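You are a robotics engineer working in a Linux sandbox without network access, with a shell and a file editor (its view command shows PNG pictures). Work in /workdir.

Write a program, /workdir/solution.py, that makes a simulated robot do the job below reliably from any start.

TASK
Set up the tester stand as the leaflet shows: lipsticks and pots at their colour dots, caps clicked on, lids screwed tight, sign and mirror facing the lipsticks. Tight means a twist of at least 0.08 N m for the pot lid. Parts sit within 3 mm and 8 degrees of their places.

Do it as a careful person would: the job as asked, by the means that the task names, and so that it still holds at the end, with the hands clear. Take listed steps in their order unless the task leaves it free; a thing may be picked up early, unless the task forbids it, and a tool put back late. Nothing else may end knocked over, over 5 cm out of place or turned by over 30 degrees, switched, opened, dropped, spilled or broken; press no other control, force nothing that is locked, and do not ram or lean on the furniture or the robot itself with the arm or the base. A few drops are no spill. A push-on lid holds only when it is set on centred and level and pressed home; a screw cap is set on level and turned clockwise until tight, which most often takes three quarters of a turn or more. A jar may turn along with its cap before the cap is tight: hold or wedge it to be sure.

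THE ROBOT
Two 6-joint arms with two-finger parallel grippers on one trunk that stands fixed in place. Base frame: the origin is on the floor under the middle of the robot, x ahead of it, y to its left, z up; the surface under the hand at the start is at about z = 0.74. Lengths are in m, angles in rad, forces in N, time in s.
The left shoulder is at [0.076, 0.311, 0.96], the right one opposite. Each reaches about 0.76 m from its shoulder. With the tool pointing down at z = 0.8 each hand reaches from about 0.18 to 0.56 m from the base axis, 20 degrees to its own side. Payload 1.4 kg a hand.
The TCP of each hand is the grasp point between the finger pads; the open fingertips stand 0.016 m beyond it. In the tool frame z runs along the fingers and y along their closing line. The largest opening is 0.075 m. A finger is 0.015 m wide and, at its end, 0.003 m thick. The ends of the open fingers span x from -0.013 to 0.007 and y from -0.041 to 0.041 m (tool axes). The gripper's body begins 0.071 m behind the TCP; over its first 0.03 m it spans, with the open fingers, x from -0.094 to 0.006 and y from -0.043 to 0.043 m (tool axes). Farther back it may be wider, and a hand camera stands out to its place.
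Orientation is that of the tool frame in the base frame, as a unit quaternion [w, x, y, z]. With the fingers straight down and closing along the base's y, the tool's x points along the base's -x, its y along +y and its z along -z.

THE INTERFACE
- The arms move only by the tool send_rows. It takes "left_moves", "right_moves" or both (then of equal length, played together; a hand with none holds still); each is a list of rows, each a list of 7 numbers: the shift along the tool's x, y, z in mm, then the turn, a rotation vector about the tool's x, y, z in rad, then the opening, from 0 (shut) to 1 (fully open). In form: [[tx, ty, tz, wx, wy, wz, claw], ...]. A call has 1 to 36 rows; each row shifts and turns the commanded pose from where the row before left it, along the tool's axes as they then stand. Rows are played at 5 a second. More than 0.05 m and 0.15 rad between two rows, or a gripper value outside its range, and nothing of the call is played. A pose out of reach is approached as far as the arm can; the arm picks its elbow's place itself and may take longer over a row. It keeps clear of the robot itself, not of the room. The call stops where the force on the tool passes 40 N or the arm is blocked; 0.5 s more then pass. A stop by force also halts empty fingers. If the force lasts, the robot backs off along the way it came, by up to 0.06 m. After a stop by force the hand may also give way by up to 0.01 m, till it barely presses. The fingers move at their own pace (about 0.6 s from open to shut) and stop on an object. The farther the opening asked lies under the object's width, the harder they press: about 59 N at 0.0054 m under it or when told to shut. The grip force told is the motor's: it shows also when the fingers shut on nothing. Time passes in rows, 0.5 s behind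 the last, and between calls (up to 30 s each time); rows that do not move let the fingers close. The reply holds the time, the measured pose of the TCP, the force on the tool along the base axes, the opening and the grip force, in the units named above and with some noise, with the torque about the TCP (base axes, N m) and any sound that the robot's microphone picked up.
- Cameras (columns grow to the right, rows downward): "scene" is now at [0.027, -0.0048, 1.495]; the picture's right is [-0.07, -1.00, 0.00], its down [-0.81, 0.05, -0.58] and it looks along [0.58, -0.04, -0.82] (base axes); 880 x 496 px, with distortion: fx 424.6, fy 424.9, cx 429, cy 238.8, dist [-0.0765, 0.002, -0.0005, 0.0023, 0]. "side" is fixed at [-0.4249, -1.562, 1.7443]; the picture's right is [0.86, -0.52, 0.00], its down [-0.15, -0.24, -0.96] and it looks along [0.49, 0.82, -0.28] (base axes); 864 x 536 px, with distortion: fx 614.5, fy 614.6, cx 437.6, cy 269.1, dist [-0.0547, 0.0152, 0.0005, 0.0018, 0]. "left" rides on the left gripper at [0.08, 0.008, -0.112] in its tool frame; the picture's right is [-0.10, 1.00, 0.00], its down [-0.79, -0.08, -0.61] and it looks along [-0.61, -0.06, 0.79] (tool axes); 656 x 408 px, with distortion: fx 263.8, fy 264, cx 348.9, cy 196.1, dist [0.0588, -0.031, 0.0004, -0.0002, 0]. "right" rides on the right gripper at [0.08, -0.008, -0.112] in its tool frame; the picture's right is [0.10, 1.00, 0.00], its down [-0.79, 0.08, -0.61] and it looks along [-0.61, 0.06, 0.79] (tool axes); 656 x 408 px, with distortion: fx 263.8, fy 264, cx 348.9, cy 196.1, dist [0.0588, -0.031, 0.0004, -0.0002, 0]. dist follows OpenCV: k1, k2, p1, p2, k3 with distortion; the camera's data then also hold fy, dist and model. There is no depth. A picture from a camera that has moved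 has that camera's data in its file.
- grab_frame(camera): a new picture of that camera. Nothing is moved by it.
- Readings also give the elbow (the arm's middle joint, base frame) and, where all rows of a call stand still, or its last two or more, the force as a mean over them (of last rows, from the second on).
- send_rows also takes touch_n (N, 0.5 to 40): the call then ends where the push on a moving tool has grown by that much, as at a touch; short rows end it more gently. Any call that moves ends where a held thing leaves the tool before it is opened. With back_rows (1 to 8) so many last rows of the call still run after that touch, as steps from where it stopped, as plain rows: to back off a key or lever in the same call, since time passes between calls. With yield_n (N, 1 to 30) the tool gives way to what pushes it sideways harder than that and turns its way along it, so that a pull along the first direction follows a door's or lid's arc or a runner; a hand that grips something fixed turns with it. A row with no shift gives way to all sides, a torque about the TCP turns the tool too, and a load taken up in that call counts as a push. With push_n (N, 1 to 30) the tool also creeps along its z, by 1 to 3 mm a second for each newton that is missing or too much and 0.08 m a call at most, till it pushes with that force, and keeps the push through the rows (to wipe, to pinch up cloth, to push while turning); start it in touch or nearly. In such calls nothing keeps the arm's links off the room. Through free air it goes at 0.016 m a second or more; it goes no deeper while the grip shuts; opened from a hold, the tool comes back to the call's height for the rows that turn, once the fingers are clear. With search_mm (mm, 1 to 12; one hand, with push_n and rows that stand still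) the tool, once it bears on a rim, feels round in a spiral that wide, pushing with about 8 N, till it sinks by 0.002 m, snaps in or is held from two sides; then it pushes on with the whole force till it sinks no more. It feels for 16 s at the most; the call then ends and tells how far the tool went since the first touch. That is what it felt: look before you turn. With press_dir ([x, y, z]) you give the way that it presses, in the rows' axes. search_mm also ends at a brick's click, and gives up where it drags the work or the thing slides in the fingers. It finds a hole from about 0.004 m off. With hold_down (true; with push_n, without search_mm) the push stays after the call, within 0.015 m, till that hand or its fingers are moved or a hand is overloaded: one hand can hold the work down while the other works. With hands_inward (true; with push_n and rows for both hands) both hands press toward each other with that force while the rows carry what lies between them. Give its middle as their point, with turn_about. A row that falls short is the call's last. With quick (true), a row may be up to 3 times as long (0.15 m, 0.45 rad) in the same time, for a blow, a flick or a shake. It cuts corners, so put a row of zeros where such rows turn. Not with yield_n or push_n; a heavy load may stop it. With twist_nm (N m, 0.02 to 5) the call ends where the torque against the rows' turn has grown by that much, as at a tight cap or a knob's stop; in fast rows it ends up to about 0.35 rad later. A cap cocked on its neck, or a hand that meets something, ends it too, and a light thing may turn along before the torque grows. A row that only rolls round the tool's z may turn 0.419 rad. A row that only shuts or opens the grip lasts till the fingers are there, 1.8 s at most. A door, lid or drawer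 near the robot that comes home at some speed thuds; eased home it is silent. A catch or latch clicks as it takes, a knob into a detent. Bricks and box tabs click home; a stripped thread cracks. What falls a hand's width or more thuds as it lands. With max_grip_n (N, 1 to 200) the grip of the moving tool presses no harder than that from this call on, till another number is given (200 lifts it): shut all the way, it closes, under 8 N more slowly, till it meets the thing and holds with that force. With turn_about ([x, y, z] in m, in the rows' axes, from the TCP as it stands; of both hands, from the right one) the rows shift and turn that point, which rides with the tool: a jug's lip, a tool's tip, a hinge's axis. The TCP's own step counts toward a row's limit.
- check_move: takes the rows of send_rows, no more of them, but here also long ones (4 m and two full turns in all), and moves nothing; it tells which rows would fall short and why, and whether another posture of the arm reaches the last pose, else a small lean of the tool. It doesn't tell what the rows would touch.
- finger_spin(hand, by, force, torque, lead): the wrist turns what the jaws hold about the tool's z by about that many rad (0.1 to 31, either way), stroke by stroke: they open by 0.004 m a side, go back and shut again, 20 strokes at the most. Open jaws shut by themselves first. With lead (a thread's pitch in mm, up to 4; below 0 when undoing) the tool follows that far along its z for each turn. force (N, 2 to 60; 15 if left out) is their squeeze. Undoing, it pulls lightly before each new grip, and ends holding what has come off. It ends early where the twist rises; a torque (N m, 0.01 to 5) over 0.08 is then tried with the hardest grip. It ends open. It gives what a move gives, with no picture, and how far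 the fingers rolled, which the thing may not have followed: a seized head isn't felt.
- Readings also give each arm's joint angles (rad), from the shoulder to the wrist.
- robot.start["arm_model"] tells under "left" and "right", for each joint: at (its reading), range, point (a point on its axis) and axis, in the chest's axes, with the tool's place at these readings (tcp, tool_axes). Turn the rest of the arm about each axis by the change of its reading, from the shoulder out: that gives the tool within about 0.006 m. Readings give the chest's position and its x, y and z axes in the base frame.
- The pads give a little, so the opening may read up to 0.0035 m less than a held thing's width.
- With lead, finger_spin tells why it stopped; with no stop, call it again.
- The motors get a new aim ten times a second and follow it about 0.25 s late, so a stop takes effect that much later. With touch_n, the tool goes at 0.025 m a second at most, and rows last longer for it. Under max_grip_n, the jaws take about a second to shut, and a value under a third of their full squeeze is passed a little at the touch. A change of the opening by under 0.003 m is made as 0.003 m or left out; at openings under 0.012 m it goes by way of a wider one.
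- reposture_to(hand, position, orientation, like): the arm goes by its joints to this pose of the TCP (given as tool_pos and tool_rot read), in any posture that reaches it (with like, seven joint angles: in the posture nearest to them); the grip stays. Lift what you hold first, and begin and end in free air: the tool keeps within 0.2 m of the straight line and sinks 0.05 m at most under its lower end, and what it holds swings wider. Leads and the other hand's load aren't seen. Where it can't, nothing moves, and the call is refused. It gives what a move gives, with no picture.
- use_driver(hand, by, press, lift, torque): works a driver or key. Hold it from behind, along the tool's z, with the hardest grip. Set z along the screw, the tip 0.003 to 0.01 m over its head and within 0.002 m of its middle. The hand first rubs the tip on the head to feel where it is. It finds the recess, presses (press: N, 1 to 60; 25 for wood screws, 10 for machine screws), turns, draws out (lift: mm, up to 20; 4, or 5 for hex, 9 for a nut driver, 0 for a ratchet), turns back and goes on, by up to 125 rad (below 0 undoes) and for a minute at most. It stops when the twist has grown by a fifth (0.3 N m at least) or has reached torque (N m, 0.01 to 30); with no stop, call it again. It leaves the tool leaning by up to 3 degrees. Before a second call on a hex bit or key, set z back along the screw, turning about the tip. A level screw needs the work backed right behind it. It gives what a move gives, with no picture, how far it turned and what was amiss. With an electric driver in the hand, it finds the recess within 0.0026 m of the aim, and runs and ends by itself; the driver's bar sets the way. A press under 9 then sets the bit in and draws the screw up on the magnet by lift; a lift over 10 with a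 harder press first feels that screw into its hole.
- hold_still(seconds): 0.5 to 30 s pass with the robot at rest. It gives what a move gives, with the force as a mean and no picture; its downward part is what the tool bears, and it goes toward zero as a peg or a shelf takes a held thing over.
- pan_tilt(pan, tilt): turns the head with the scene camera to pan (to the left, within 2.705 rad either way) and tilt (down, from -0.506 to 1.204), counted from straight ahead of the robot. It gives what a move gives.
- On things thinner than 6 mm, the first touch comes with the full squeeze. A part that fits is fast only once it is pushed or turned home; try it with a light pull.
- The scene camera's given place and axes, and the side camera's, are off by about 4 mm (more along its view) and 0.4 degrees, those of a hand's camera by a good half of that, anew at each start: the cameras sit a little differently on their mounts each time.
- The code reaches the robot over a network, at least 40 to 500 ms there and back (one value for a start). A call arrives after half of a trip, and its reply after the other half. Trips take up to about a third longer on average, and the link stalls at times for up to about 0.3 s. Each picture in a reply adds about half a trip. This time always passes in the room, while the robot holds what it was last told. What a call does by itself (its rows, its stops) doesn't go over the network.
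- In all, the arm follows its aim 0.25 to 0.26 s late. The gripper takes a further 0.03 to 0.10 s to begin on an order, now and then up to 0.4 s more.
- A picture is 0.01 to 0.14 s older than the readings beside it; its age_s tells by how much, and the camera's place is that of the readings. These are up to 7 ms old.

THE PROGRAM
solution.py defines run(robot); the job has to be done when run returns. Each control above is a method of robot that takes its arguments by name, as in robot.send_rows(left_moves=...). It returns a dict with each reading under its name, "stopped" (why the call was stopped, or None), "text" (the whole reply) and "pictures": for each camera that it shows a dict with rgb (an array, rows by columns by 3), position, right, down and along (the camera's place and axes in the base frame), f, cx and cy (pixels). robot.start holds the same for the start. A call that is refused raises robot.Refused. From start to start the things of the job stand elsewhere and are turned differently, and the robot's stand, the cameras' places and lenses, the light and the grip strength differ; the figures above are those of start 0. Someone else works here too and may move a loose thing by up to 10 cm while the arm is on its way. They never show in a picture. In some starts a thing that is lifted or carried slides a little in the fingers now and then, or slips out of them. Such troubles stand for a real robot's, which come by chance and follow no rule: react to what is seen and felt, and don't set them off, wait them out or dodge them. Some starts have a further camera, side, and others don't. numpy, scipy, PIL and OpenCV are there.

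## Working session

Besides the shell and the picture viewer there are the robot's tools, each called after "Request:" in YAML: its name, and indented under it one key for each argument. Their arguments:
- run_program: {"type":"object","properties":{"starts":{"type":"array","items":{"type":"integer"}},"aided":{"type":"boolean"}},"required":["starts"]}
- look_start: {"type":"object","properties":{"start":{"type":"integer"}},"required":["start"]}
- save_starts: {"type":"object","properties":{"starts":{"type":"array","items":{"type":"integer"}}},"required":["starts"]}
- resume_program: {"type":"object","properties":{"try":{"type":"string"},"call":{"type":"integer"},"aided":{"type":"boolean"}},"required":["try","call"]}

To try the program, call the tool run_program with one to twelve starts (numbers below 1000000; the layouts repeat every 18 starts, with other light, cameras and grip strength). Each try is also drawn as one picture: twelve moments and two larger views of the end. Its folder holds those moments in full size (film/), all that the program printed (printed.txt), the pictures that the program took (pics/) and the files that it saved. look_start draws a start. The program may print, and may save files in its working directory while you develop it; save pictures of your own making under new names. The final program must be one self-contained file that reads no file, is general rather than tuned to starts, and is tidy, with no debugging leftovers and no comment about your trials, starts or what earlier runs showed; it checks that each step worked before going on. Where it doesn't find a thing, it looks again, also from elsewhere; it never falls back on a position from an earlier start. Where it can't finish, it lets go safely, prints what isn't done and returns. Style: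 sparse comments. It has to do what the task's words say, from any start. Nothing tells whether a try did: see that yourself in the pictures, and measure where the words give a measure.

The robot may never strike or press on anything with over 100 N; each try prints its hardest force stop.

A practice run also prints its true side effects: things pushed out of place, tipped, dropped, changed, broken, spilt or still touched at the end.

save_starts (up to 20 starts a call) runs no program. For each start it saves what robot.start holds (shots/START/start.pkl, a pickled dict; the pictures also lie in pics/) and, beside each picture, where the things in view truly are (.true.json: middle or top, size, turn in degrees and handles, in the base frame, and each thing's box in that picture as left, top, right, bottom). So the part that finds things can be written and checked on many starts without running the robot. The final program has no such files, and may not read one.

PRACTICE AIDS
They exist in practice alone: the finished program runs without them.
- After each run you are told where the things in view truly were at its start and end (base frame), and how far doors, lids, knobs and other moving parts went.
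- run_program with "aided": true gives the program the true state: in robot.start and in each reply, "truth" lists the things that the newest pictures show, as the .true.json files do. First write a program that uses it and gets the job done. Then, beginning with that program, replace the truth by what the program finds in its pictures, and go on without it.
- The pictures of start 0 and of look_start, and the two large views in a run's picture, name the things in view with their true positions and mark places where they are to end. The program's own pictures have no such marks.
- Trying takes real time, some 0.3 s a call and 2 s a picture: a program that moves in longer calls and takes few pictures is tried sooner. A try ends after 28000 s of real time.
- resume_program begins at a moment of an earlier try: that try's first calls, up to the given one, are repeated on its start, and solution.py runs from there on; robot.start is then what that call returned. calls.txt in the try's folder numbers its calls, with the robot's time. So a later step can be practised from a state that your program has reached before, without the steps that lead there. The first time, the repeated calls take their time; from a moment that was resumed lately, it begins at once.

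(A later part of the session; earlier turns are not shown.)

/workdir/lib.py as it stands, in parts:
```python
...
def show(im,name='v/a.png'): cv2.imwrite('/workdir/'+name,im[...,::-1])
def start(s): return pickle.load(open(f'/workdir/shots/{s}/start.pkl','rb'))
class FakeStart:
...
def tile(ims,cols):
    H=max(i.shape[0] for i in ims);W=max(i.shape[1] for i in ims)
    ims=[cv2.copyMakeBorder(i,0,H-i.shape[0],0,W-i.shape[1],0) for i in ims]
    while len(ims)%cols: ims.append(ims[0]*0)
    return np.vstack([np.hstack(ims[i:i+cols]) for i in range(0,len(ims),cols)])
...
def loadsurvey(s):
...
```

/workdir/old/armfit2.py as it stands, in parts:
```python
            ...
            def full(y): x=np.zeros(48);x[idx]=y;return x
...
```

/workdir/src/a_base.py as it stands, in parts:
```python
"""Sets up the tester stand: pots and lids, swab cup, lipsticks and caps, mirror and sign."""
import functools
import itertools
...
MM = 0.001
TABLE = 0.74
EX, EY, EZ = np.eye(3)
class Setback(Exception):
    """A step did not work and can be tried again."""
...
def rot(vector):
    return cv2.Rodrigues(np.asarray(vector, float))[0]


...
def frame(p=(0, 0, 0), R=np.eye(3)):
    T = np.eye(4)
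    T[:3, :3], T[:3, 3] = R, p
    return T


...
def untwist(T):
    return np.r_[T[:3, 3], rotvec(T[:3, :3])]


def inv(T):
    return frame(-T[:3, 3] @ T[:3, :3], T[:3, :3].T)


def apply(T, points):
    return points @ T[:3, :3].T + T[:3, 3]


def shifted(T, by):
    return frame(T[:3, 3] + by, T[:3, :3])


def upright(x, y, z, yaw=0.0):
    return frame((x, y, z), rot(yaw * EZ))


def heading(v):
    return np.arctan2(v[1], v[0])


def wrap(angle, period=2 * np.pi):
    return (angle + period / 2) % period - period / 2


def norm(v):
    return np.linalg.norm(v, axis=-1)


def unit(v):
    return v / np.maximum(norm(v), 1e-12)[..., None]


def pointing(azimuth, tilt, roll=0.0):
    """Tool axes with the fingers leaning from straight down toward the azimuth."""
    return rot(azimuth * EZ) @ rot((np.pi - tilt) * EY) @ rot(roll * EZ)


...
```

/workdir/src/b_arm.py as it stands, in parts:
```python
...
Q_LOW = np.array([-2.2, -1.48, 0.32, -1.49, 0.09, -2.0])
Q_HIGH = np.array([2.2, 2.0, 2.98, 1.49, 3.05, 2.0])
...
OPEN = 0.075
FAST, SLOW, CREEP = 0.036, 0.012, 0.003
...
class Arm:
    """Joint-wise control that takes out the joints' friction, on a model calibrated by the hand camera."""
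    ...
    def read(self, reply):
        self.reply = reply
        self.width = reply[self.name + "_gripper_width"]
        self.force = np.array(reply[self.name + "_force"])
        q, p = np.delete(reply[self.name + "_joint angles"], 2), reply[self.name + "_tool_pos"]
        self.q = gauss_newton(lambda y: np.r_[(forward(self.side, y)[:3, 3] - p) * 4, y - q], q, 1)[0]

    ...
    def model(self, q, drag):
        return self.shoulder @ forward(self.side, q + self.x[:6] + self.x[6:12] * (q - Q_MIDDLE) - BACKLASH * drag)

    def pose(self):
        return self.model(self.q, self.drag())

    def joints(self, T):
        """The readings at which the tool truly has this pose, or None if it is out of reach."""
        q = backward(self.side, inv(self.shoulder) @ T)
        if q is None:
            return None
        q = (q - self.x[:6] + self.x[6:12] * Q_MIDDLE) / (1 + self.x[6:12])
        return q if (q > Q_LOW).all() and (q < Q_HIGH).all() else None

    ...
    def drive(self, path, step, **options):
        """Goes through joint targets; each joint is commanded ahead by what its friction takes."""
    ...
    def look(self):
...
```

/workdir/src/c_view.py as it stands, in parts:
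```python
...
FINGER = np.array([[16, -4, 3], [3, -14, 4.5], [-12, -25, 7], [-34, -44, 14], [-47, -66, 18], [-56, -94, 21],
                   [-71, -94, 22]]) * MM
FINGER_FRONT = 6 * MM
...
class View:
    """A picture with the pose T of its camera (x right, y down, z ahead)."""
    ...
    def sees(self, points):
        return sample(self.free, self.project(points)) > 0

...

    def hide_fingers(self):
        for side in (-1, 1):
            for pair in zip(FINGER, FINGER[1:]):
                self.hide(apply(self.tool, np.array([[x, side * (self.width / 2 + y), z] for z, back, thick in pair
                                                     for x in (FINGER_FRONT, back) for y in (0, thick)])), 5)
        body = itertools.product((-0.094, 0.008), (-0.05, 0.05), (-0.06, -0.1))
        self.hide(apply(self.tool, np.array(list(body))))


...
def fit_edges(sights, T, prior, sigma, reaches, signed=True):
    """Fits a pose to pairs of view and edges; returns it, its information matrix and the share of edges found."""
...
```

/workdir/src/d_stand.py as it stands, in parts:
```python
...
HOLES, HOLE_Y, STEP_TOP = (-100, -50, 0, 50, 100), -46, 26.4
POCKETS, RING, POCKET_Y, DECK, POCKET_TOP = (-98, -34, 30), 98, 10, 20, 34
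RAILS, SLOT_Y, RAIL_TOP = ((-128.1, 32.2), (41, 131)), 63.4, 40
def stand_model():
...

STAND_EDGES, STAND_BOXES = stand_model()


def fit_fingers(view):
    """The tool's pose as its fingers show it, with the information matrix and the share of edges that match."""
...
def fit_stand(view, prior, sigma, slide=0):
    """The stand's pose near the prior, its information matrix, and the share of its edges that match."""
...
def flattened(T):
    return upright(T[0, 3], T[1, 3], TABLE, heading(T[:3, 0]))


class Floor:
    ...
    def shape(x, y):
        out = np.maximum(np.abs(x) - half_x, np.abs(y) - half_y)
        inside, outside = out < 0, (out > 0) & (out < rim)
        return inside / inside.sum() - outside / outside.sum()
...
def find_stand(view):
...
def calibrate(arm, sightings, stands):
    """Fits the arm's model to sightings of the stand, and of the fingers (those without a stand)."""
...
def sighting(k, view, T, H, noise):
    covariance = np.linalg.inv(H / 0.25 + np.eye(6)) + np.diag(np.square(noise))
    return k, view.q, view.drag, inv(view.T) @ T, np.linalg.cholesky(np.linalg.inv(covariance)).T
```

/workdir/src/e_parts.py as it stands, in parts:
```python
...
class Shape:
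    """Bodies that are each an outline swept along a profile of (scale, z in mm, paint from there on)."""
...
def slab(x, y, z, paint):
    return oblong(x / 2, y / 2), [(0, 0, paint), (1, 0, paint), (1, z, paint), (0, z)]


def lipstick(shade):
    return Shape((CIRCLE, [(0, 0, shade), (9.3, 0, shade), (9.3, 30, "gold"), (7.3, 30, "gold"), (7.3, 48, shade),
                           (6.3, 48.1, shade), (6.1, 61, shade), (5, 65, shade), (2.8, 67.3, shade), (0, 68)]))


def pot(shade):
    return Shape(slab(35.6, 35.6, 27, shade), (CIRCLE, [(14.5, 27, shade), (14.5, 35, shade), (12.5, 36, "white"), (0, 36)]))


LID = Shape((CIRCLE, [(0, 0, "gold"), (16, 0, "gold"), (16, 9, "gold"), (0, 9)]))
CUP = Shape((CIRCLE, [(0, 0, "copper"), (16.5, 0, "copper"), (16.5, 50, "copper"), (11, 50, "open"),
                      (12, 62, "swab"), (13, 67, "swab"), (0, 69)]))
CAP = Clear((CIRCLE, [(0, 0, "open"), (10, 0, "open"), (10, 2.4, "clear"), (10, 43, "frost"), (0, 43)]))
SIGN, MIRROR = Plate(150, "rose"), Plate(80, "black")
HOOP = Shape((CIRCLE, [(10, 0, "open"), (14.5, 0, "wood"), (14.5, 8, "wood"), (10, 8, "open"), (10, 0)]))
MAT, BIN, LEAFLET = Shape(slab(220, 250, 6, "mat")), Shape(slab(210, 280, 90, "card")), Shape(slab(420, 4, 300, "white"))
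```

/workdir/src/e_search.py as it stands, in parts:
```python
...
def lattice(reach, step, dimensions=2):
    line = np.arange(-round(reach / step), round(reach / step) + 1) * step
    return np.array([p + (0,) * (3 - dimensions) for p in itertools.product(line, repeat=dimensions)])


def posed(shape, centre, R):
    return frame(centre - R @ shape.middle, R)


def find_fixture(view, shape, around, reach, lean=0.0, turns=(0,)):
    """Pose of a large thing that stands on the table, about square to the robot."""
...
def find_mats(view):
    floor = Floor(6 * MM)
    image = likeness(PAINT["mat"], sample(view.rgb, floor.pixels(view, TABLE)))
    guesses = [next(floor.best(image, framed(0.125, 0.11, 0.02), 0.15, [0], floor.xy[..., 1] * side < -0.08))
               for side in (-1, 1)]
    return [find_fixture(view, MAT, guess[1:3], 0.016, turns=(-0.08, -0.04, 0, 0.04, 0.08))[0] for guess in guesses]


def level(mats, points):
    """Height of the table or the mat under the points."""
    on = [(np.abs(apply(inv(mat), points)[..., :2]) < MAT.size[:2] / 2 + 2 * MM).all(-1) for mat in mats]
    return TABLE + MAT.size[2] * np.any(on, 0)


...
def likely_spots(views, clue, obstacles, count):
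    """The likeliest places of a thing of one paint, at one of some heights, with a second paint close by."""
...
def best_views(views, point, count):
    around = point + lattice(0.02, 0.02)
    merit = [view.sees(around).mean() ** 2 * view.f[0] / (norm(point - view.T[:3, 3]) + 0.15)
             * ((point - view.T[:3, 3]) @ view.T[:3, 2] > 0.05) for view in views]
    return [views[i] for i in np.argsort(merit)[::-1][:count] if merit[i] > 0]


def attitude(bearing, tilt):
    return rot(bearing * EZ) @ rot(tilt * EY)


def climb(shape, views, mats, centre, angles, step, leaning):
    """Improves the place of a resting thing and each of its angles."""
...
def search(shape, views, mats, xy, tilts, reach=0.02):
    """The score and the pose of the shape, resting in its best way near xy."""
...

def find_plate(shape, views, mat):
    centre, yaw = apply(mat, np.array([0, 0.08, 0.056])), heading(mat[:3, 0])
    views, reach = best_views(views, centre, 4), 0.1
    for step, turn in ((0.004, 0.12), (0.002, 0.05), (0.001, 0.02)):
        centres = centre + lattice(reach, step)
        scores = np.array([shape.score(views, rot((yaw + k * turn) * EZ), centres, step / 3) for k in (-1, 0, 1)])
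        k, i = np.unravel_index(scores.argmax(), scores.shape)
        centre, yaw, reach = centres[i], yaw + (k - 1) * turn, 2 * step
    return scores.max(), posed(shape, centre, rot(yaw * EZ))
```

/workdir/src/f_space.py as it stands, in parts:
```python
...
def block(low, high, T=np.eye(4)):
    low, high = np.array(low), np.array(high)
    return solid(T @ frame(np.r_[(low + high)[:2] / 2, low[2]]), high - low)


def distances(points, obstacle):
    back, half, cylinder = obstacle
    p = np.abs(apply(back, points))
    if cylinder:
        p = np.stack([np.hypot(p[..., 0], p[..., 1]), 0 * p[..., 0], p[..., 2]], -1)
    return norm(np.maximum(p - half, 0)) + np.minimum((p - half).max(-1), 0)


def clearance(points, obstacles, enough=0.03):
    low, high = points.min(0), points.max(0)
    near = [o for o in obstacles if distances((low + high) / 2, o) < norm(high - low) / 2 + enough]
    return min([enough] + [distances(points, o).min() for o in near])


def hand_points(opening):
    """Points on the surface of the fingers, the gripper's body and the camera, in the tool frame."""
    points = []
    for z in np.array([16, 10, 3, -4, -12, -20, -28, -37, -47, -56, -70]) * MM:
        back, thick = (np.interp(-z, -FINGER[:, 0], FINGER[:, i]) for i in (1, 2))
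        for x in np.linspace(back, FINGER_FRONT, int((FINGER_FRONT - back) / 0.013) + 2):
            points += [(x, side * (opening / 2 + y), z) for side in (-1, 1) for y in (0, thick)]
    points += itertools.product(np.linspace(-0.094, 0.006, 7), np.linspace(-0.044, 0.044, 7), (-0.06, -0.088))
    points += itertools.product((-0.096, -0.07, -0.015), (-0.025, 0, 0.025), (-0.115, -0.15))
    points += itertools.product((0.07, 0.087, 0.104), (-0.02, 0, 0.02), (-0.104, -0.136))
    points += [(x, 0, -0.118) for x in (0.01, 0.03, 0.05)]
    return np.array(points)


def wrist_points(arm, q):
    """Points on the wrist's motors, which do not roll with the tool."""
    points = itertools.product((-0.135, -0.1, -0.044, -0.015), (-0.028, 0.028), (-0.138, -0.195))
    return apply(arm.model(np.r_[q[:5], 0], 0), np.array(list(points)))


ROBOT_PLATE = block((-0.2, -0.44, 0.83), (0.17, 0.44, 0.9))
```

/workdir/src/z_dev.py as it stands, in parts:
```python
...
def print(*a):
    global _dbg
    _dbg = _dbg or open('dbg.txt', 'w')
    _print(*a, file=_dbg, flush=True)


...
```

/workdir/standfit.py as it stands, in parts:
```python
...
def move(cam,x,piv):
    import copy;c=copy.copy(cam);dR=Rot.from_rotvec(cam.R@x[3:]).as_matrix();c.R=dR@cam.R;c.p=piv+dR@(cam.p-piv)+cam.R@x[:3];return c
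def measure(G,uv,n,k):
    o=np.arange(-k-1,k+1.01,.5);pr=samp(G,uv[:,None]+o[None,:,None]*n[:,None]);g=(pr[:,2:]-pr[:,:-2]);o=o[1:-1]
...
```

```bash
cd /workdir; cp src/g_job.py old/g_job_v1.py; rm src/g_job.py; python - <<'E'
p='src/e_search.py';s=open(p).read()
a=s.index('def find_plate')
s=s[:a]+'''def find_plate(shape, views, around, reach):
    centre, yaw = apply(around, shape.middle), heading(around[:3, 0])
    views = best_views(views, centre, 4)
    for step, turn in ((0.003, 0.06), (0.001, 0.02)):
        centres = centre + lattice(reach, step)
        scores = np.array([shape.score(views, rot((yaw + k * turn) * EZ), centres, step / 3) for k in (-1, 0, 1)])
        k, i = np.unravel_index(scores.argmax(), scores.shape)
        centre, yaw, reach = centres[i], yaw + (k - 1) * turn, step
    return scores.max(), posed(shape, centre, rot(yaw * EZ))


def fit_shape(shape, view, T, axes, shift, turn, reaches=(4, 3, 2, 1.5)):
    """Fits the shape's outline near T; shift and turn tell how freely it may move along and about the axes."""
    edges = shape.outline(apply(inv(T), view.T[:3, 3]))[0]
    edges = edges[view.sees(apply(T, edges[:, :3]))]
    if len(edges) < 10:
        return T, 0.0
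    share = np.abs(T[:3, :3].T @ axes)
    sigma = np.r_[norm(share * shift), norm(share * turn) * (1, 1, 1e-3 if shape.round else 1)]
    edges[:, :3] -= shape.middle
    middle = T @ frame(shape.middle)
    middle, _, found = fit_edges([(view, edges)], middle, middle, sigma, reaches, False)
    return middle @ frame(-shape.middle), found
'''
open(p,'w').write(s)
p='src/c_view.py';s=open(p).read()
s=s.replace('''    def hide_fingers(self):
''','''    def copy(self):
        view = copy.copy(self)
        view.free = self.free.copy()
        return view

    def hide_fingers(self):
''')
open(p,'w').write(s)
p='src/a_base.py';s=open(p).read()
s=s.replace("import functools","import copy\nimport functools")
open(p,'w').write(s)
p='src/f_space.py';s=open(p).read()
a=s.index('def clearance');b=s.index('def wrist_points')
s=s[:a]+'''def clearance(points, obstacles, enough=0.03):
    low, high = points.min(0), points.max(0)
    middle, radius = (low + high) / 2, norm(high - low) / 2 + enough
    near = [(back, half, cylinder) for back, half, cylinder in obstacles
            if (np.abs(back[:3, :3] @ middle + back[:3, 3]) < half + radius).all()]
    return min([enough] + [distances(points, obstacle).min() for obstacle in near])


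@functools.lru_cache(32)
def hand_points(opening):
    """Points on the surface of the fingers, the gripper's body and the camera, in the tool frame."""
    points = []
    for z in np.array([16, 10, 3, -4, -12, -20, -28, -37, -47, -56]) * MM:
        back, thick = (np.interp(-z, -FINGER[:, 0], FINGER[:, i]) for i in (1, 2))
        for x in np.linspace(back, FINGER_FRONT, int((FINGER_FRONT - back) / 0.011) + 2):
            points += [(x, side * (opening / 2 + y), z) for side in (-1, 1) for y in (0, thick)]
    points += itertools.product(np.linspace(-0.094, 0.006, 8), np.linspace(-0.046, 0.046, 8), (-0.06,))
    points += itertools.product(np.linspace(-0.096, 0.008, 6), (-0.05, 0, 0.05), (-0.075, -0.095))
    points += itertools.product((-0.096, -0.07, -0.015), (-0.025, 0, 0.025), (-0.115, -0.15))
    points += itertools.product((0.07, 0.087, 0.104), (-0.02, 0, 0.02), (-0.104, -0.136))
    points += [(x, 0, -0.118) for x in (0.01, 0.03, 0.05)]
    return np.array(points)


'''+s[b:]
open(p,'w').write(s)
E
cat > src/g_kinds.py <<'E'
# ---------------------------------------------------------------- the parts and their places

class Kind:
    """A sort of part. Holds are pairs of height and width in mm; only the first serves to seat it."""

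    def __init__(self, name, shape, hand, holds, squeeze, lean, clue=None, tilts=(0,), count=1):
        self.name, self.shape, self.hand, self.holds, self.squeeze = name, shape, hand, holds, squeeze
        self.lean, self.clue, self.tilts, self.count = lean, clue, tilts, count


POTS = [Kind(shade + " pot", pot(shade), "right", [(23, 35.6), (34, 29)], 30, 30, ("white", [0.042], shade))
        for shade in ("green", "yellow", "blue")]
LIDS = Kind("lid", LID, "right", [(8.5, 32)], 20, 0, ("gold", [0.013], None), count=3)
SWAB_CUP = Kind("swab cup", CUP, "right", [(36, 32.8), (26, 32.8), (44, 32.8)], 30, 30, ("copper", [0.027], None),
                (0, 50, 90))
LIPSTICKS = [Kind(shade + " lipstick", lipstick(shade), "left", [(23, 18.6), (15, 18.6), (39, 14.6)], 20, 30,
                  ("gold", [0.013, 0.042], shade), (0, 30, 60, 90))
             for shade in ("red", "orange", "pink", "purple", "brown")]
CAPS = Kind("cap", CAP, "left", [(28, 20), (20, 20), (35, 20)], 14, 20, ("clear", [0.017, 0.049], None), (0, 90, 180), 5)
THE_MIRROR = Kind("mirror", MIRROR, "right", [(92, 4)], 30, 30)
THE_SIGN = Kind("sign", SIGN, "left", [(92, 4)], 30, 30)
HOOPS = Kind("hoop", HOOP, "left", [], 0, 0, ("wood", [0.014], "mat"), count=5)
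KINDS = [THE_MIRROR, THE_SIGN, *POTS, SWAB_CUP, LIDS, *(LIPSTICKS[i] for i in (0, 2, 3, 1, 4)), CAPS]
HOLDERS = {THE_SIGN: (0, (-0.001, 0.089, 0.006)), THE_MIRROR: (1, (0.044, 0.089, 0.006))}


class Seat:
    """A place in the stand's frame, with the height at which a part's foot first meets it."""

    def __init__(self, kind, x, y, floor, rim):
        self.kind, self.T, self.depth = kind, frame(np.array([x, y, floor]) * MM), (rim - floor) * MM


HOLE_FLOOR, SLOT_FLOOR = 6, 20
STEPS = [[Seat(kind, x, POCKET_Y, DECK, POCKET_TOP) for kind, x in zip(POTS, POCKETS)],
         [Seat(LIDS, x, POCKET_Y, DECK + 29, DECK + 36) for x in POCKETS],
         [Seat(SWAB_CUP, RING, POCKET_Y, DECK, POCKET_TOP)],
         [Seat(kind, x, HOLE_Y, HOLE_FLOOR, STEP_TOP) for kind, x in zip(LIPSTICKS, HOLES)],
         [Seat(CAPS, x, HOLE_Y, HOLE_FLOOR + 30, HOLE_FLOOR + 68) for x in HOLES],
         [Seat(THE_MIRROR, 86, SLOT_Y, SLOT_FLOOR, RAIL_TOP)],
         [Seat(THE_SIGN, -48, SLOT_Y, SLOT_FLOOR, RAIL_TOP)]]


class Part:
    def __init__(self, kind, T):
        self.kind, self.shape, self.T, self.seat = kind, kind.shape, T, None

    def middle(self):
        return apply(self.T, self.shape.middle)

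    def solid(self):
        return solid(self.T, np.maximum(self.shape.size, (0, 0.01, 0)), self.shape.round)

    def hide(self, view):
        view.hide(apply(self.T, self.shape.hull), 1)


class Table:
    """What is known of the things on the table."""

    def __init__(self, view, stand):
        self.stand, self.parts = stand, []
        self.mats = find_mats(view)
        bins = [find_fixture(view, BIN, apply(mat, np.array([x, -0.035, 0])), 0.008)[0]
                for mat, x in zip(self.mats, (-0.241, 0.241))]
        self.leaflet = find_fixture(view, LEAFLET, (self.mats[0] + self.mats[1])[:2, 3] / 2 + (0.24, 0), 0.07,
                                    np.radians(30), (-0.08, -0.04, 0, 0.04, 0.08))[0]
        self.fixed = [ROBOT_PLATE, block((-0.21, 0, 0), (0.21, 0.1, 0.3), self.leaflet)]
        self.fixed += [solid(T, BIN.size + (0.004, 0.004, 0.004)) for T in bins]

    def place_stand(self, T):
        T = flattened(T)
        for part in self.parts:
            if part.seat:
                part.T = T @ inv(self.stand) @ part.T
        self.stand = T

    def obstacles(self, *without):
        boxes = [block(low, high, self.stand) for low, high in STAND_OUTLINE]
        return self.fixed + boxes + [part.solid() for part in self.parts if part not in without]

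    def loose(self, kind):
        return [part for part in self.parts if part.kind is kind and not part.seat]

    def holder(self, kind):
        mat, at = HOLDERS[kind]
        return self.mats[mat] @ frame(at)

    def identify(self, views, kinds):
        """Finds the loose parts of these kinds anew."""
        views = [view.copy() for view in views]
        self.parts = [part for part in self.parts if part.seat or part.kind not in kinds]
        for part, view in itertools.product(self.parts, views):
            if part.seat or part.kind is THE_MIRROR:
                part.hide(view)
        for kind in kinds:
            wanted = kind.count - sum(part.kind is kind for part in self.parts)
            if kind in (CAPS, HOOPS):
                for view in views:
                    view.hide(apply(self.stand, STAND.hull), 1)
                    view.hide(apply(self.leaflet, LEAFLET.hull), 1)
                    for part in self.parts:
                        part.hide(view)
            if not wanted:
                continue
            if kind in HOLDERS:
                found = [find_plate(kind.shape, views, self.holder(kind), 0.012)]
            else:
                found = [search(kind.shape, views, self.mats, xy, kind.tilts)
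                         for xy in likely_spots(views, kind.clue, self.obstacles(), 3 * wanted + 1)]
            for score, T in sorted(found, key=lambda pair: -pair[0]):
                if wanted and score > 0.3 and clearance(apply(T, kind.shape.middle[None]), self.obstacles()) > 0.002:
                    wanted -= 1
                    self.parts.append(Part(kind, T))
                    print("found", kind.name, round(score, 2), self.parts[-1].middle(), T[:3, 2].round(2))
                    for view in views if kind is not THE_SIGN else ():
                        self.parts[-1].hide(view)

    def unhidden(self, view, part):
        """The view without what stands before the part."""
        view, eye = view.copy(), view.T[:3, 3]
        for other in self.parts:
            if other is not part and other.kind is not HOOPS and 0.03 < norm(other.middle() - eye) < norm(part.middle() - eye):
                other.hide(view)
        return view

    def spot(self, part, view):
        """Finds the part anew near where it was; tells whether it is there."""
        views, R = [self.unhidden(view, part)], part.T[:3, :3]
        if part.kind in HOLDERS:
            score, T = find_plate(part.shape, views, part.T, 0.009)
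        else:
            tilt = np.degrees(np.arccos(np.clip(R[2, 2], -1, 1)))
            leaning = abs(wrap(tilt, 90)) > 7
            tilt = tilt if leaning else round(tilt / 90) * 90
            angles = np.array([heading(R[:, 2] if tilt % 180 else R[:, 0]), np.radians(tilt)])
            centre = part.middle()
            for step in (0.003, 0.002, 0.001):
                score, centre, angles, _ = climb(part.shape, views, self.mats, centre, angles, step, leaning)
            other = search(part.shape, views, self.mats, centre[:2], part.kind.tilts)
            print("spot", part.kind.name, round(score, 2), round(other[0], 2), (centre - part.middle()) * 1e3)
            score, T = other if other[0] > score + 0.1 else (score, posed(part.shape, centre, attitude(*angles)))
        if score > 0.28:
            part.T = T
        return score > 0.28

    def sharpen(self, part, view):
        """Fits the part's edges; tells whether it is still there."""
        view = self.unhidden(view, part)
        lean = 0.05 if abs(wrap(np.arccos(np.clip(part.T[2, 2], -1, 1)), np.pi / 2)) > 0.1 else 0.008
        T, found = fit_shape(part.shape, view, part.T, np.eye(3), (0.004, 0.004, 0.0005), (lean, lean, 0.1))
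        score = part.shape.score([view], T[:3, :3], apply(T, part.shape.middle[None]))[0]
        print("sharpen", round(found, 2), round(score, 2), (apply(T, part.shape.middle) - part.middle()) * 1e3)
        if score > 0.22:
            part.T = T
        return score > 0.22
E
python - <<'E'
p='/workdir/src/d_stand.py';s=open(p).read()
s=s.replace('''STAND_EDGES, STAND_BOXES = stand_model()
''','''STAND_EDGES, STAND_BOXES = stand_model()
STAND_OUTLINE = np.array([((-140, -75, 0), (140, 75, 7)), ((-135, -68, 0), (135, 55, STEP_TOP)),
                          ((-121, -13, 0), (120, 33, POCKET_TOP)), ((-128, 55, 0), (131, 73, RAIL_TOP))]) * MM
''')
open(p,'w').write(s)
p='/workdir/src/e_parts.py';s=open(p).read()
s=s.replace('''MAT, BIN, LEAFLET = Shape(slab(220, 250, 6, "mat")), Shape(slab(210, 280, 90, "card")), Shape(slab(420, 4, 300, "white"))''','''MAT, BIN = Shape(slab(220, 250, 6, "mat")), Shape(slab(210, 280, 90, "card"))
LEAFLET, STAND = Shape(slab(420, 4, 300, "white")), Shape(slab(280, 150, 32, "white"))

''')
open(p,'w').write(s)
E
cat > src/h_cell.py <<'E'
# ---------------------------------------------------------------- moving and looking

SAFE = TABLE + 0.135
LOOSE = (0.05, 0.05, 0.05, 0.2, 0.2, 0.2)
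# azimuth from the arm's own direction, tilt, roll (degrees), distance, place along the stand
SIGHTS = ((0, 10, 0, 0.16, 0), (0, 10, 55, 0.13, 0.05), (25, 25, -40, 0.13, -0.05), (-25, 25, -70, 0.13, 0.04),
          (0, 35, 20, 0.17, -0.03))
# place ahead of the mat's middle and outward from it, azimuth
SURVEY = ((-0.24, 0, 0), (-0.1, 0.04, 25), (-0.08, -0.08, -20), (0.02, -0.07, 20), (0.03, 0.06, -25))


class Cell:
    """The robot, moving over the table and looking at it."""

    def __init__(self, robot):
        self.robot = robot
        self.arms = {name: Arm(robot, name) for name in ("left", "right")}
        self.active, self.table, self.head = None, None, np.eye(4)
        self.stands, self.sightings = [], {arm: [] for arm in self.arms.values()}

    def outline(self, arm):
        points = hand_points(arm.opening)
        return np.vstack([points, apply(arm.hold, arm.held.shape.hull)]) if arm.held else points

    def raised(self, arm, T, height):
        """Joints for T lifted until hand and load are this high, and drawn in where reach demands it."""
        T = shifted(T, max(0, height - apply(T, self.outline(arm))[:, 2].min()) * EZ)
        inward = unit(np.r_[(0.06, -0.3 * arm.side) - T[:2, 3], 0])
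        for back in np.arange(0, 0.2, 0.01):
            q = arm.joints(shifted(T, inward * back))
            if q is not None and q[3] < Q_HIGH[3] - 0.03:
                return q
        return arm.joints(T)

    def route(self, arm, T):
        """Joint targets for the lowest way to T that passes well over everything."""
        goal = arm.joints(T)
        if goal is None:
            raise Setback("a pose is out of reach")
        obstacles, points = self.table.obstacles(arm.held) if self.table else [], self.outline(arm)
        options = []
        for height in TABLE + np.array([0.06, 0.085, 0.11, 0.135, 0.17] if self.table else [0.17]):
            up, over = self.raised(arm, arm.pose(), height), self.raised(arm, T, height)
            up, over = arm.q if up is None else up, goal if over is None else over
            count = int(np.abs(over - up).max() / 0.25) + 1
            across = [self.raised(arm, arm.model(up + (over - up) * i / count, 0), height) for i in range(1, count)]
            way = [up, *(q for q in across if q is not None), over]
            gap = min(clearance(apply(arm.model(a + (b - a) * t, 0), points), obstacles, 0.018)
                      for a, b in zip(way, way[1:]) for t in (0, 0.25, 0.5, 0.75, 1))
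            options.append((gap, way))
            if gap >= 0.018:
                break
        path = [arm.q]
        for q in max(options, key=lambda option: option[0])[1] + [goal]:
            if np.abs(q - path[-1]).max() > 0.012:
                path.append(q)
        return path[1:-1] + [goal]

    def travel(self, arm, T):
        if self.active not in (None, arm):
            self.park(self.active)
        self.active = arm
        stopped = arm.drive(self.route(arm, T), FAST)
        if stopped:
            raise Setback("the arm was stopped on its way: " + stopped)

    def park(self, arm):
        self.active = arm
        self.travel(arm, frame((0.24, -0.52 * arm.side, 0.97), pointing(-0.8 * arm.side, 0.1)))
        self.active = None

    def overview(self):
        if self.active:
            self.park(self.active)
        view = View(self.robot.grab_frame(camera="scene")["pictures"]["scene"])
        view.T = self.head @ view.T
        return view

    def locate_stand(self):
        for pan, tilt in ((-0.08, 1.0), (0.1, 1.1), (-0.25, 0.9)):
            if pan != -0.08 or not self.table:
                self.robot.pan_tilt(pan=pan, tilt=tilt)
            view = self.overview()
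            T = find_stand(view)
            if T is None:
                continue
            if not self.table:
                self.head = flattened(T) @ inv(T)
                view.T = self.head @ view.T
                self.table = Table(view, flattened(T))
            self.table.place_stand(T)
            return view
        raise Setback("the stand is not to be seen")

    def facing(self, arm, target, azimuth=0.0, tilt=0.0, roll=0.0, distance=0.13):
        """A reachable pose from which the hand camera sees the target clear of the fingers."""
        radial = heading(target - (0.06, -0.3 * arm.side, 0))
        for more in np.radians(np.arange(0, 50, 5)):
            R = pointing(radial + azimuth, tilt + more, roll)
            T = frame(target - R[:, 2] * distance, R)
            T = shifted(T, max(0, SAFE - apply(T, self.outline(arm))[:, 2].min()) * EZ)
            if arm.joints(T) is not None and clearance(apply(T, self.outline(arm)), self.table.obstacles()) > 0.015:
                return T
        return None

    def sight_fingers(self, arm):
        self.travel(arm, frame((0.3, -0.25 * arm.side, 0.93), pointing(0, -0.15)))
        view = arm.look()
        seen, H, share = fit_fingers(view)
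        if share > 0.6:
            self.sightings[arm].append(sighting(None, view, seen, H, (2e-4, 2e-4, 2e-4, 5e-3, 5e-3, 5e-3)))

    def sight_stand(self, arm, sights):
        """Looks at the stand from several sides and calibrates the arm on it."""
        stand, sightings, seen_count = self.table.stand, self.sightings[arm], 0
        self.stands.append(stand)
        for azimuth, tilt, roll, distance, along in sights:
            T = self.facing(arm, apply(stand, np.array([along, 0, 0.03])), *np.radians((azimuth, tilt, roll)), distance)
            if T is None:
                continue
            self.travel(arm, T)
            view = arm.look()
            for slide in (24, 55) if len(sightings) > 2 else (55,):
                seen, H, share = fit_stand(view, stand, LOOSE, slide)
                if share > 0.6:
                    sightings.append(sighting(len(self.stands) - 1, view, seen, H, (3e-4,) * 3 + (1e-3,) * 3))
                    misfit = calibrate(arm, sightings, self.stands)
                    print(arm.name, round(share, 2), (untwist(inv(stand) @ seen) * 1e3).round(1), misfit.round(0))
                    seen_count += misfit[-1] < 15
                    break
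        return seen_count

    def survey(self, arm, kinds, views):
        """Looks over the arm's side of the table and finds these kinds of parts anew."""
        mat, views = self.table.mats[arm.side > 0], list(views)
        arm.opening = OPEN
        for ahead, outward, azimuth in SURVEY:
            target = mat[:3, 3] + (ahead, -outward * arm.side, 0.01)
            T = self.facing(arm, target, np.radians(azimuth) * arm.side, distance=0.15)
            if T is not None:
                self.travel(arm, T)
                views.append(arm.look())
        self.table.identify(views, kinds)

    def see_stand(self, view):
        """The stand's pose in this view's own terms."""
        view = view.copy()
        for part in self.table.parts:
            if (part.T[:3, 3] - view.T[:3, 3]) @ view.T[:3, 2] > 0.02:
                part.hide(view)
        for slide in (0, 12):
            T, _, share = fit_stand(view, self.table.stand, (0.004, 0.004, 0.002, 0.005, 0.005, 0.02), slide)
            if share > 0.55:
                print("stand", round(share, 2), (untwist(inv(self.table.stand) @ T) * 1e3).round(1))
                self.table.place_stand(T)
                return T
        raise Setback("the stand is not where it was")
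E
```

```text
(no output)
```

```bash
cd /workdir; cat > src/i_plan.py <<'E'
# ---------------------------------------------------------------- choosing grasps

PAD = 0.01
SPINS = np.radians(np.arange(0, 360, 10))


class Grasp:
    """The tool's pose on a part when it closes (G) and once the pads have squared the part (square)."""

    def __init__(self, height, width, lean, spin, pinch=0.0):
        R = rot(spin * EZ) @ pointing(0, lean)
        self.pad = (height + 6 * max(np.cos(lean) + abs(np.sin(lean)) - 1, 0)) * MM * EZ
        self.square = frame(self.pad - R[:, 2] * PAD, R)
        self.G = frame(self.pad, rot(pinch * EX)) @ frame(-self.pad) @ self.square
        self.height, self.width, self.lean, self.pinch = height * MM, width * MM, lean, pinch
        self.opening = round(self.width + 0.014, 3)


def way_out(T):
    return unit(EZ - T[:3, 2])


def awkwardness(arm, T):
    """What a pose costs for its lean, its roll and its nearness to the joints' ends; None if out of reach."""
    q = arm.joints(T) if T[2, 2] < -0.54 else None
    if q is None or arm.joints(shifted(T, 0.018 * EZ)) is None:
        return None
    margin = min((q - Q_LOW).min(), (Q_HIGH - q).min())
    return np.arccos(min(-T[2, 2], 1)) + 0.15 * abs(q[5]) + 0.1 * abs(q[4] - np.pi / 2) + 4 * max(0.08 - margin, 0)


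class Planner:
    """Finds a grasp that works where a part lies and where it is to go."""

    def __init__(self, table, arm, part):
        self.table, self.arm, self.part, self.kind = table, arm, part, part.kind
        self.obstacles = table.obstacles(part)

    def tightness(self, T, opening, obstacles):
        """What a pose and the way to it cost for want of room; None if the hand does not fit."""
        points = apply(T, hand_points(opening))
        over = points[:, 2] - level(self.table.mats, points)
        if over.min() < 1.5 * MM or over[hand_points(opening)[:, 2] < -0.02].min() < 5 * MM:
            return None
        if clearance(wrist_points(self.arm, self.arm.joints(T)), obstacles) < 0.012:
            return None
        gap = 0.01
        for back in (0, 0.012, 0.028, 0.05):
            gap = min(gap, clearance(points + way_out(T) * back, obstacles, 0.01))
            if gap < 2 * MM:
                return None
        return 12000 * (0.01 - gap) ** 2

    def grasps(self, T, holds, leans):
        """Grasps on the part at T that the arm can reach, the easiest first."""
        options = []
        for (height, width), lean in itertools.product(holds, np.radians(leans)):
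            spins = SPINS[::18] if self.kind in HOLDERS else SPINS[::9] if width > 35 else SPINS
            pinches = np.radians(np.arange(-30, 31, 2)) if self.kind in HOLDERS else (0,)
            for spin, pinch in itertools.product(spins, pinches):
                if T[2, :3] @ (np.sin(lean) * np.cos(spin), np.sin(lean) * np.sin(spin), -np.cos(lean)) < -0.54:
                    grasp = Grasp(height + 6 * (abs(pinch) > 0.1), width, lean, spin, pinch)
                    cost = awkwardness(self.arm, T @ grasp.G)
                    if cost is not None:
                        options.append((cost + 4 * abs(pinch) + 0.1 * self.kind.holds.index((height, width)), grasp))
        return sorted(options, key=lambda option: option[0])

    def landing(self, grasp, goals, obstacles):
        """The cost and the pose of the best of the goals for a part held in this way."""
        options = [(awkwardness(self.arm, goal @ grasp.square), goal) for goal in goals]
        options = sorted((option for option in options if option[0] is not None), key=lambda option: option[0])
        best = None
        for cost, goal in options[:16]:
            if best and best[0] < cost:
                break
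            tight = self.tightness(goal @ grasp.square, round(grasp.width + 0.009, 3), obstacles)
            if tight is not None and (not best or cost + tight < best[0]):
                best = cost + tight, goal
        return best

    def transfer(self, T, holds, leans, goals, obstacles):
        """The cheapest of cost, grasp and goal; goals gives the poses to try for a grasp."""
        best, landings = None, {}
        for cost, grasp in self.grasps(T, holds, leans):
            if best and best[0] < cost + min(landing[0] for landing in landings.values() if landing):
                break
            key = grasp.height, grasp.lean, self.kind in HOLDERS and grasp.square[1, 1] > 0
            if landings.get(key, True) is None:
                continue
            tight = self.tightness(T @ grasp.G, grasp.opening, self.obstacles)
            if tight is None or tight > 0.3:
                narrow = self.tightness(T @ grasp.G, round(grasp.opening - 0.006, 3), self.obstacles)
                if narrow is not None and (tight is None or narrow + 0.2 < tight):
                    tight, grasp.opening = narrow + 0.2, round(grasp.opening - 0.006, 3)
            if tight is None:
                continue
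            if key not in landings:
                landings[key] = self.landing(grasp, goals(grasp), obstacles)
            if landings[key] and (not best or cost + tight + landings[key][0] < best[0]):
                best = cost + tight + landings[key][0], grasp
        return best and (*best, self.landing(best[1], goals(best[1]), obstacles)[1])

    def to_seat(self, seat):
        spins = [0] if self.kind in HOLDERS else SPINS[::2] if self.kind.shape.round else SPINS[::9]
        beneath = [part for part in self.table.parts if part.seat and norm((part.seat.T - seat.T)[:2, 3]) < 0.01]
        return self.transfer(
            self.part.T, self.kind.holds[:1], range(-self.kind.lean, self.kind.lean + 1, 5),
            lambda grasp: [self.table.stand @ seat.T @ upright(0, 0, max(seat.depth - grasp.height + 9 * MM, 0), spin)
                           for spin in spins], self.table.obstacles(self.part, *beneath))

    def free_spots(self):
        spots = [np.array([x, -self.arm.side * y, TABLE]) for x in (0.35, 0.31, 0.39, 0.27) for y in (0.25, 0.3, 0.2, 0.35)]
        obstacles = self.obstacles + [solid(mat, MAT.size) for mat in self.table.mats]
        return sorted(spots, key=lambda p: -round(clearance(p[None] + 0.005 * EZ, obstacles, 0.09), 2))[:2]

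    def to_upright(self, T):
        spins, spots = SPINS[::2], self.free_spots()
        leans = range(-30, 46, 5) if T[2, 2] > 0.9 else range(-50, 56, 5)
        return self.transfer(T, self.kind.holds, leans,
                             lambda grasp: [upright(*p, spin) for p in spots for spin in spins], self.obstacles)

    def to_lying(self):
        """Lays the part down so that it can be stood up with the next grasp."""
        shape, options = self.kind.shape, []
        for p, bearing in itertools.product(self.free_spots()[:1], SPINS[::3]):
            R = attitude(bearing, np.pi / 2)
            T = posed(shape, p + shape.height(R) * EZ, R)
            after = self.to_upright(T)
            if after:
                options.append((after[0], T))
        for _, T in sorted(options, key=lambda option: option[0]):
            def goals(grasp):
                turn = heading(grasp.square[:3, 2])
                return [T @ upright(0, 0, 0, -turn)]

            found = self.transfer(self.part.T, self.kind.holds, [*range(-130, -49, 10), *range(50, 131, 10)], goals,
                                  self.obstacles)
            if found:
                return found
        return None

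    def plan(self, seat):
        """The next move of the part toward its seat: cost, grasp, goal, and whether that is the seat."""
        found = self.to_seat(seat)
        if found:
            return *found, True
        if self.kind not in HOLDERS:
            found = self.to_upright(self.part.T)
            if not found and self.part.T[2, 2] < 0.9:
                found = self.to_lying()
        return found and (found[0] + 1, *found[1:], False)
E
cat > t12.py <<'E'
from lib import *
import builtins
def table_for(s,quiet=True):
    d=loadsurvey(s);fn=f'v/table{s}.pkl'
    t=Table(d['views'][0],d['stand'])
    if os.path.exists(fn):
        for name,T in pickle.load(open(fn,'rb')): t.parts.append(Part([k for k in KINDS if k.name==name][0],T))
    else:
        t.identify(d['views'],KINDS);pickle.dump([(p.kind.name,p.T) for p in t.parts],open(fn,'wb'))
    return t
if __name__=='__main__':
  for s in map(int,sys.argv[1:]):
    t=table_for(s);t.place_stand(upright(.335,-.05 if s!=11 else -.01,TABLE,-np.pi/2))
    arms={h:Arm(FakeStart(start(0)),h) for h in('left','right')};out=[];t0=time.time()
    for seats in STEPS:
        seats=list(seats);fails=0
        while seats and fails<len(seats):
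            seat=seats[0];arm=arms[seat.kind.hand]
            plans=[(Planner(t,arm,p).plan(seat),p) for p in t.loose(seat.kind)]
            plans=sorted([x for x in plans if x[0]],key=lambda x:x[0][0])
            if not plans: seats.append(seats.pop(0));fails+=1;continue
            plan,p=plans[0];o=seat.kind.name.split()[0][:4]
            for k in range(5):
                cost,g,goal,final=plan;o+=f"({np.degrees(g.lean):.0f}"+(f"p{np.degrees(g.pinch):.0f}" if g.pinch else '')+('n' if g.opening-g.width<.01 else '')+f" {cost:.1f})"
                p.T=goal
                if final: p.T=t.stand@seat.T;p.seat=seat;break
                plan=Planner(t,arm,p).plan(seat)
                if not plan: o+='STUCK';break
            out.append(o);seats.pop(0);fails=0
        out+=['NO:'+x.kind.name for x in seats]
    print('>',s,round(time.time()-t0),*out,flush=True)
E
(python t12.py 0 2 4 6 8 10 12 14 16 > o1.txt &  python t12.py 1 3 5 7 9 11 13 15 17 > o2.txt; wait); cat o1.txt o2.txt | grep '^>' | sort -k2 -n
```

```text
> 0 20 gree(0 1.0) yell(0 0.8) blue(0 0.7) lid(0 0.1) lid(0 0.2) lid(-10 1.7)(0 0.0) swab(25 0.9) red(0 0.6) oran(0 0.8) pink(0 0.6) purp(0 0.6) brow(0 0.8) cap(5 0.2) cap(-90 1.4)(-45 2.8)(0 0.0) cap(-110 2.1)(-45 2.8)(0 0.0) cap(55 3.0)(0 0.0) NO:cap mirr(-5p18 2.1) sign(15p20 2.5)
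> 1 10 gree(0 0.7) yell(0 0.7) blue(0 0.7) lid(0 0.1) lid(0 0.2) lid(30 2.2)(0 0.0) swab(15 0.5) red(0 0.7) oran(0 0.8) pink(0 0.8) purp(0 0.6) brow(0 0.8) cap(90 1.4)(-45 2.9)(0 0.0) cap(-100 1.9)(-45 2.8)(0 0.0) cap(-45 2.8)(0 0.0) cap(-45 2.9)(0 0.0) cap(55 3.0)(0 0.2) mirr(-10p18 2.2) sign(20p20 2.6)
> 2 20 gree(0 0.8) yell(0 0.7) blue(0 0.7) lid(0 0.1) lid(0 0.2) lid(-5 1.5)(0 0.0) swab(30 1.1) red(0 0.7) oran(0 0.8) pink(0 0.6) purp(0 0.6) brow(0 0.8) cap(0 0.3) cap(-90 1.9)(-45 2.8)(0 0.0) cap(-70 2.1)(-45 2.8)(0 0.0) cap(100 1.8)(-45 2.9)(0 0.0) cap(-45 2.8)(0 0.2) mirr(-20p16 2.4) sign(25p20 2.8)
> 3 20 gree(0 0.7) yell(0 0.7) blue(0 0.7) lid(0 0.0) lid(0 0.2) lid(0 0.2) NO:swab cup red(0 0.6) oran(0 0.8) pink(0 0.6) purp(0 0.6) brow(0 0.8) cap(0 0.2) cap(-90 1.3)(-45 3.1)(0 0.0) cap(100 2.3)(-45 3.1)(0 0.0) cap(-45 2.8)(0 0.0) NO:cap mirr(-5p8 1.2) sign(15p10 1.7)
> 4 26 gree(0 0.7) yell(0 0.8) blue(0 0.8) lid(0 0.2) lid(0 0.3) lid(35 2.4)(0 0.0) swab(25 0.9) red(5 0.8) oran(0 0.8) pink(0 0.6) purp(0 0.6) brow(0 0.8) cap(100 1.8)(-45 2.9)(0 0.0) cap(-45 2.7)(0 0.0) cap(-45 3.1)(0 0.0) cap(110 2.3)(-45 2.9)(0 0.0) NO:cap mirr(-15p18 2.4) sign(25p20 2.8)
> 5 22 gree(0 0.8) yell(0 0.8) blue(0 0.7) lid(0 0.2) lid(0 0.2) lid(0 0.3) NO:swab cup red(5 0.8) oran(0 0.6) pink(0 0.6) purp(5 0.8) brow(0 0.8) cap(15 0.6) cap(-80 1.9)(55 2.9)(0 0.0) cap(-45 2.8)(0 0.0) cap(-45 2.8)(0 0.0) NO:cap mirr(-10p20 2.4) sign(10p24 2.6)
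> 6 23 gree(0 0.7) yell(0 0.7) blue(0 0.7) lid(0 0.2) lid(0 0.3) lid(0 0.4) swab(25 0.9) red(0 0.7) oran(0 0.7) pink(0 0.6) purp(0 0.7) brow(0 0.8) cap(0 0.2) cap(-45 3.0)(0 0.0) cap(-50 3.8)(0 0.0) NO:cap NO:cap mirr(0p20 2.2) sign(15p22 2.6)
> 7 25 gree(0 0.7) yell(0 0.7) blue(0 0.7) lid(0 0.2) lid(0 0.2) lid(-15 2.1)(0 0.0) swab(15 0.6) red(0 0.6) oran(0 0.6) pink(0 0.6) purp(0 0.6) brow(0 0.8) cap(0 0.3) cap(100 1.7)(55 2.9)(0 0.0) cap(120 2.5)(55 2.9)(0 0.0) cap(-45 3.0)(0 0.0) NO:cap mirr(0p18 2.0) sign(10p20 2.3)
> 8 27 gree(0 0.7) yell(0 0.8) blue(0 0.7) lid(0 0.2) lid(0 0.2) lid(20 1.7)(0 0.0) NO:swab cup red(0 0.8) oran(0 0.6) pink(70 2.3)(55 3.1)(0 0.6) purp(0 0.6) brow(0 0.8) cap(5 0.2) cap(0 0.2) cap(0 0.3) NO:cap NO:cap mirr(-10p18 2.2) sign(25p18 2.6)
> 9 29 gree(0 0.7) yell(0 0.7) blue(0 0.7) lid(0 0.1) lid(0 0.2) lid(0 0.3) NO:swab cup red(0 0.7) oran(0 0.6) pink(0 0.6) purp(0 0.6) brow(0 0.8) cap(20 0.7) cap(20 0.7) cap(-80 1.7)(-45 2.8)(0 0.0) NO:cap NO:cap mirr(-20p16 2.4) sign(15p22 2.6)
> 10 28 gree(0 0.7) yell(0 0.8) blue(0 0.7) lid(0 0.2) lid(0 0.2) lid(0 1.0) swab(25 0.9) red(0 0.8) oran(0 0.6) pink(0 0.6) purp(0 0.6) brow(0 0.8) cap(90 1.4)(55 2.9)(0 0.0) cap(100 2.1)(55 2.9)(0 0.0) cap(110 2.2)(55 2.9)(0 0.0) cap(120 2.8)(55 2.9)(0 0.0) NO:cap mirr(-10p16 2.0) sign(15p22 2.6)
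> 11 18 gree(0 0.8) yell(0 0.7) blue(0 0.7) lid(0 0.1) lid(0 0.3) lid(0 0.5) NO:swab cup red(0 0.6) oran(-90 1.5)(55 3.1)(0 0.6) pink(0 0.6) purp(0 0.6) brow(0 0.7) cap(0 0.2) cap(0 0.2) cap(0 0.3) cap(-90 1.4)(-45 3.0)(0 0.1) NO:cap mirr(0p6 0.9) sign(0p8 1.0)
> 12 10 gree(0 1.0) yell(0 0.8) blue(0 0.7) lid(0 0.2) lid(0 0.3) lid(-5 1.5)(0 0.0) swab(30 1.1) red(5 0.8) oran(0 0.6) pink(0 0.6) purp(0 0.6) brow(0 0.8) cap(0 0.2) cap(0 0.3) cap(20 0.7) cap(-45 2.7)(0 0.0) NO:cap mirr(0p22 2.3) sign(25p20 2.8)
> 13 38 gree(0 0.9) yell(0 0.8) blue(0 0.7) lid(0 0.2) lid(0 0.3) lid(35 2.3)(0 0.0) swab(45n 3.1)(0 0.0) red(5 0.8) oran(-70 1.9)(55 3.1)(0 0.8) pink(0 0.6) purp(0 0.6) brow(-90 1.2)(55 3.1)(0 0.8) cap(20 0.7) cap(-45 2.8)(0 0.0) NO:cap NO:cap NO:cap mirr(-15p20 2.5) sign(25p20 2.8)
> 14 35 gree(0 0.8) yell(0 0.7) blue(0 0.7) lid(0 0.2) lid(0 0.3) lid(-15 1.8)(0 0.0) swab(130 2.9)(55 2.9)(0 0.0) red(0 0.7) oran(-20 1.2) pink(0 0.6) purp(0 0.7) brow(0 0.8) cap(90 1.3)(55 2.8)(0 0.0) cap(-45 2.8)(0 0.0) NO:cap NO:cap NO:cap mirr(-15p18 2.4) sign(30p20 3.0)
> 15 11 gree(0 0.7) yell(0 0.7) blue(0 0.8) lid(0 0.0) lid(0 0.1) lid(0n 0.8) swab(20 0.9) red(0 0.6) oran(0 0.7) pink(0 0.6) purp(0 0.6) brow(0 0.8) cap(0 0.3) cap(90 1.3)(55 2.9)(0 0.0) cap(110 2.0)(55 2.9)(0 0.0) cap(-45 2.7)(0 0.0) cap(-45 2.7)(0 0.2) mirr(0p16 1.8) sign(0p18 1.9)
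> 16 28 gree(0 0.8) yell(0 0.7) blue(0 0.7) lid(0 0.1) lid(0 0.2) lid(0 0.3) swab(90 1.8)(55 2.7)(0 0.0) red(0 0.7) oran(0 0.6) pink(0 0.6) purp(5 0.8) brow(0 0.8) cap(15 0.6) cap(-90 1.4)(-45 2.8)(0 0.0) cap(-45 3.1)(0 0.0) NO:cap NO:cap mirr(-10p18 2.2) sign(20p20 2.6)
> 17 15 gree(0 0.7) yell(0 0.7) blue(0 0.7) lid(0 0.0) lid(0 0.0) lid(0 0.2) swab(130 3.8)(55 3.1)(0 0.0) red(0 0.6) oran(-70 2.4)(55 3.1)(0 0.6) pink(0 0.6) purp(0 0.6) brow(0 0.8) cap(0 0.0) cap(0 0.3) cap(-45 2.6)(0 0.0) cap(-45 2.9)(0 0.0) NO:cap NO:mirror sign(5p18 2.0)
```

```bash
cd /workdir; cat > t13.py <<'E'
from t12 import *
def plan_view(t,side,scale=1500):
    m=t.mats[side][:3,3];W=460;H=330
    im=np.full((H,W,3),255,np.uint8)
    def px(P): return np.c_[W/2-(P[:,1]-m[1])*scale*.8,H*.62-(P[:,0]-m[0]-.03)*scale*.8].astype(np.int32)
    def poly(P,c,fill=False):
        h=cv2.convexHull(px(P))
        cv2.fillConvexPoly(im,h,c) if fill else cv2.polylines(im,[h],True,c,1)
    for M in t.mats: poly(apply(M,MAT.hull),(220,220,220),1)
    for back,half,cyl in t.fixed[2:]: poly(apply(inv(back),np.array(list(itertools.product((-1,1),repeat=3)))*half),(200,170,120),1)
    poly(apply(t.leaflet,LEAFLET.hull),(0,0,0))
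    for p in t.parts:
        c=(0,0,255) if p.kind is CAPS else (200,0,0) if p.kind is SWAB_CUP else (0,0,0) if p.kind in HOLDERS else (0,160,0)
        poly(apply(p.T,p.shape.hull),c);cv2.circle(im,tuple(px(p.T[None,:3,3])[0]),2,c,-1)
    return im
if __name__=='__main__':
  ims=[]
  for a in sys.argv[1:]:
    s,side=map(int,a.split(':'));im=plan_view(table_for(s),side);cv2.putText(im,str(s),(5,20),0,.7,(0,0,0),2);ims.append(im)
  show(tile(ims,4))
E
python t13.py 0:0 3:0 4:0 5:0 6:0 8:0 9:0 13:0 14:0 16:0 17:0 3:1 5:1 8:1 11:1 17:1
```

```text
(no output)
```

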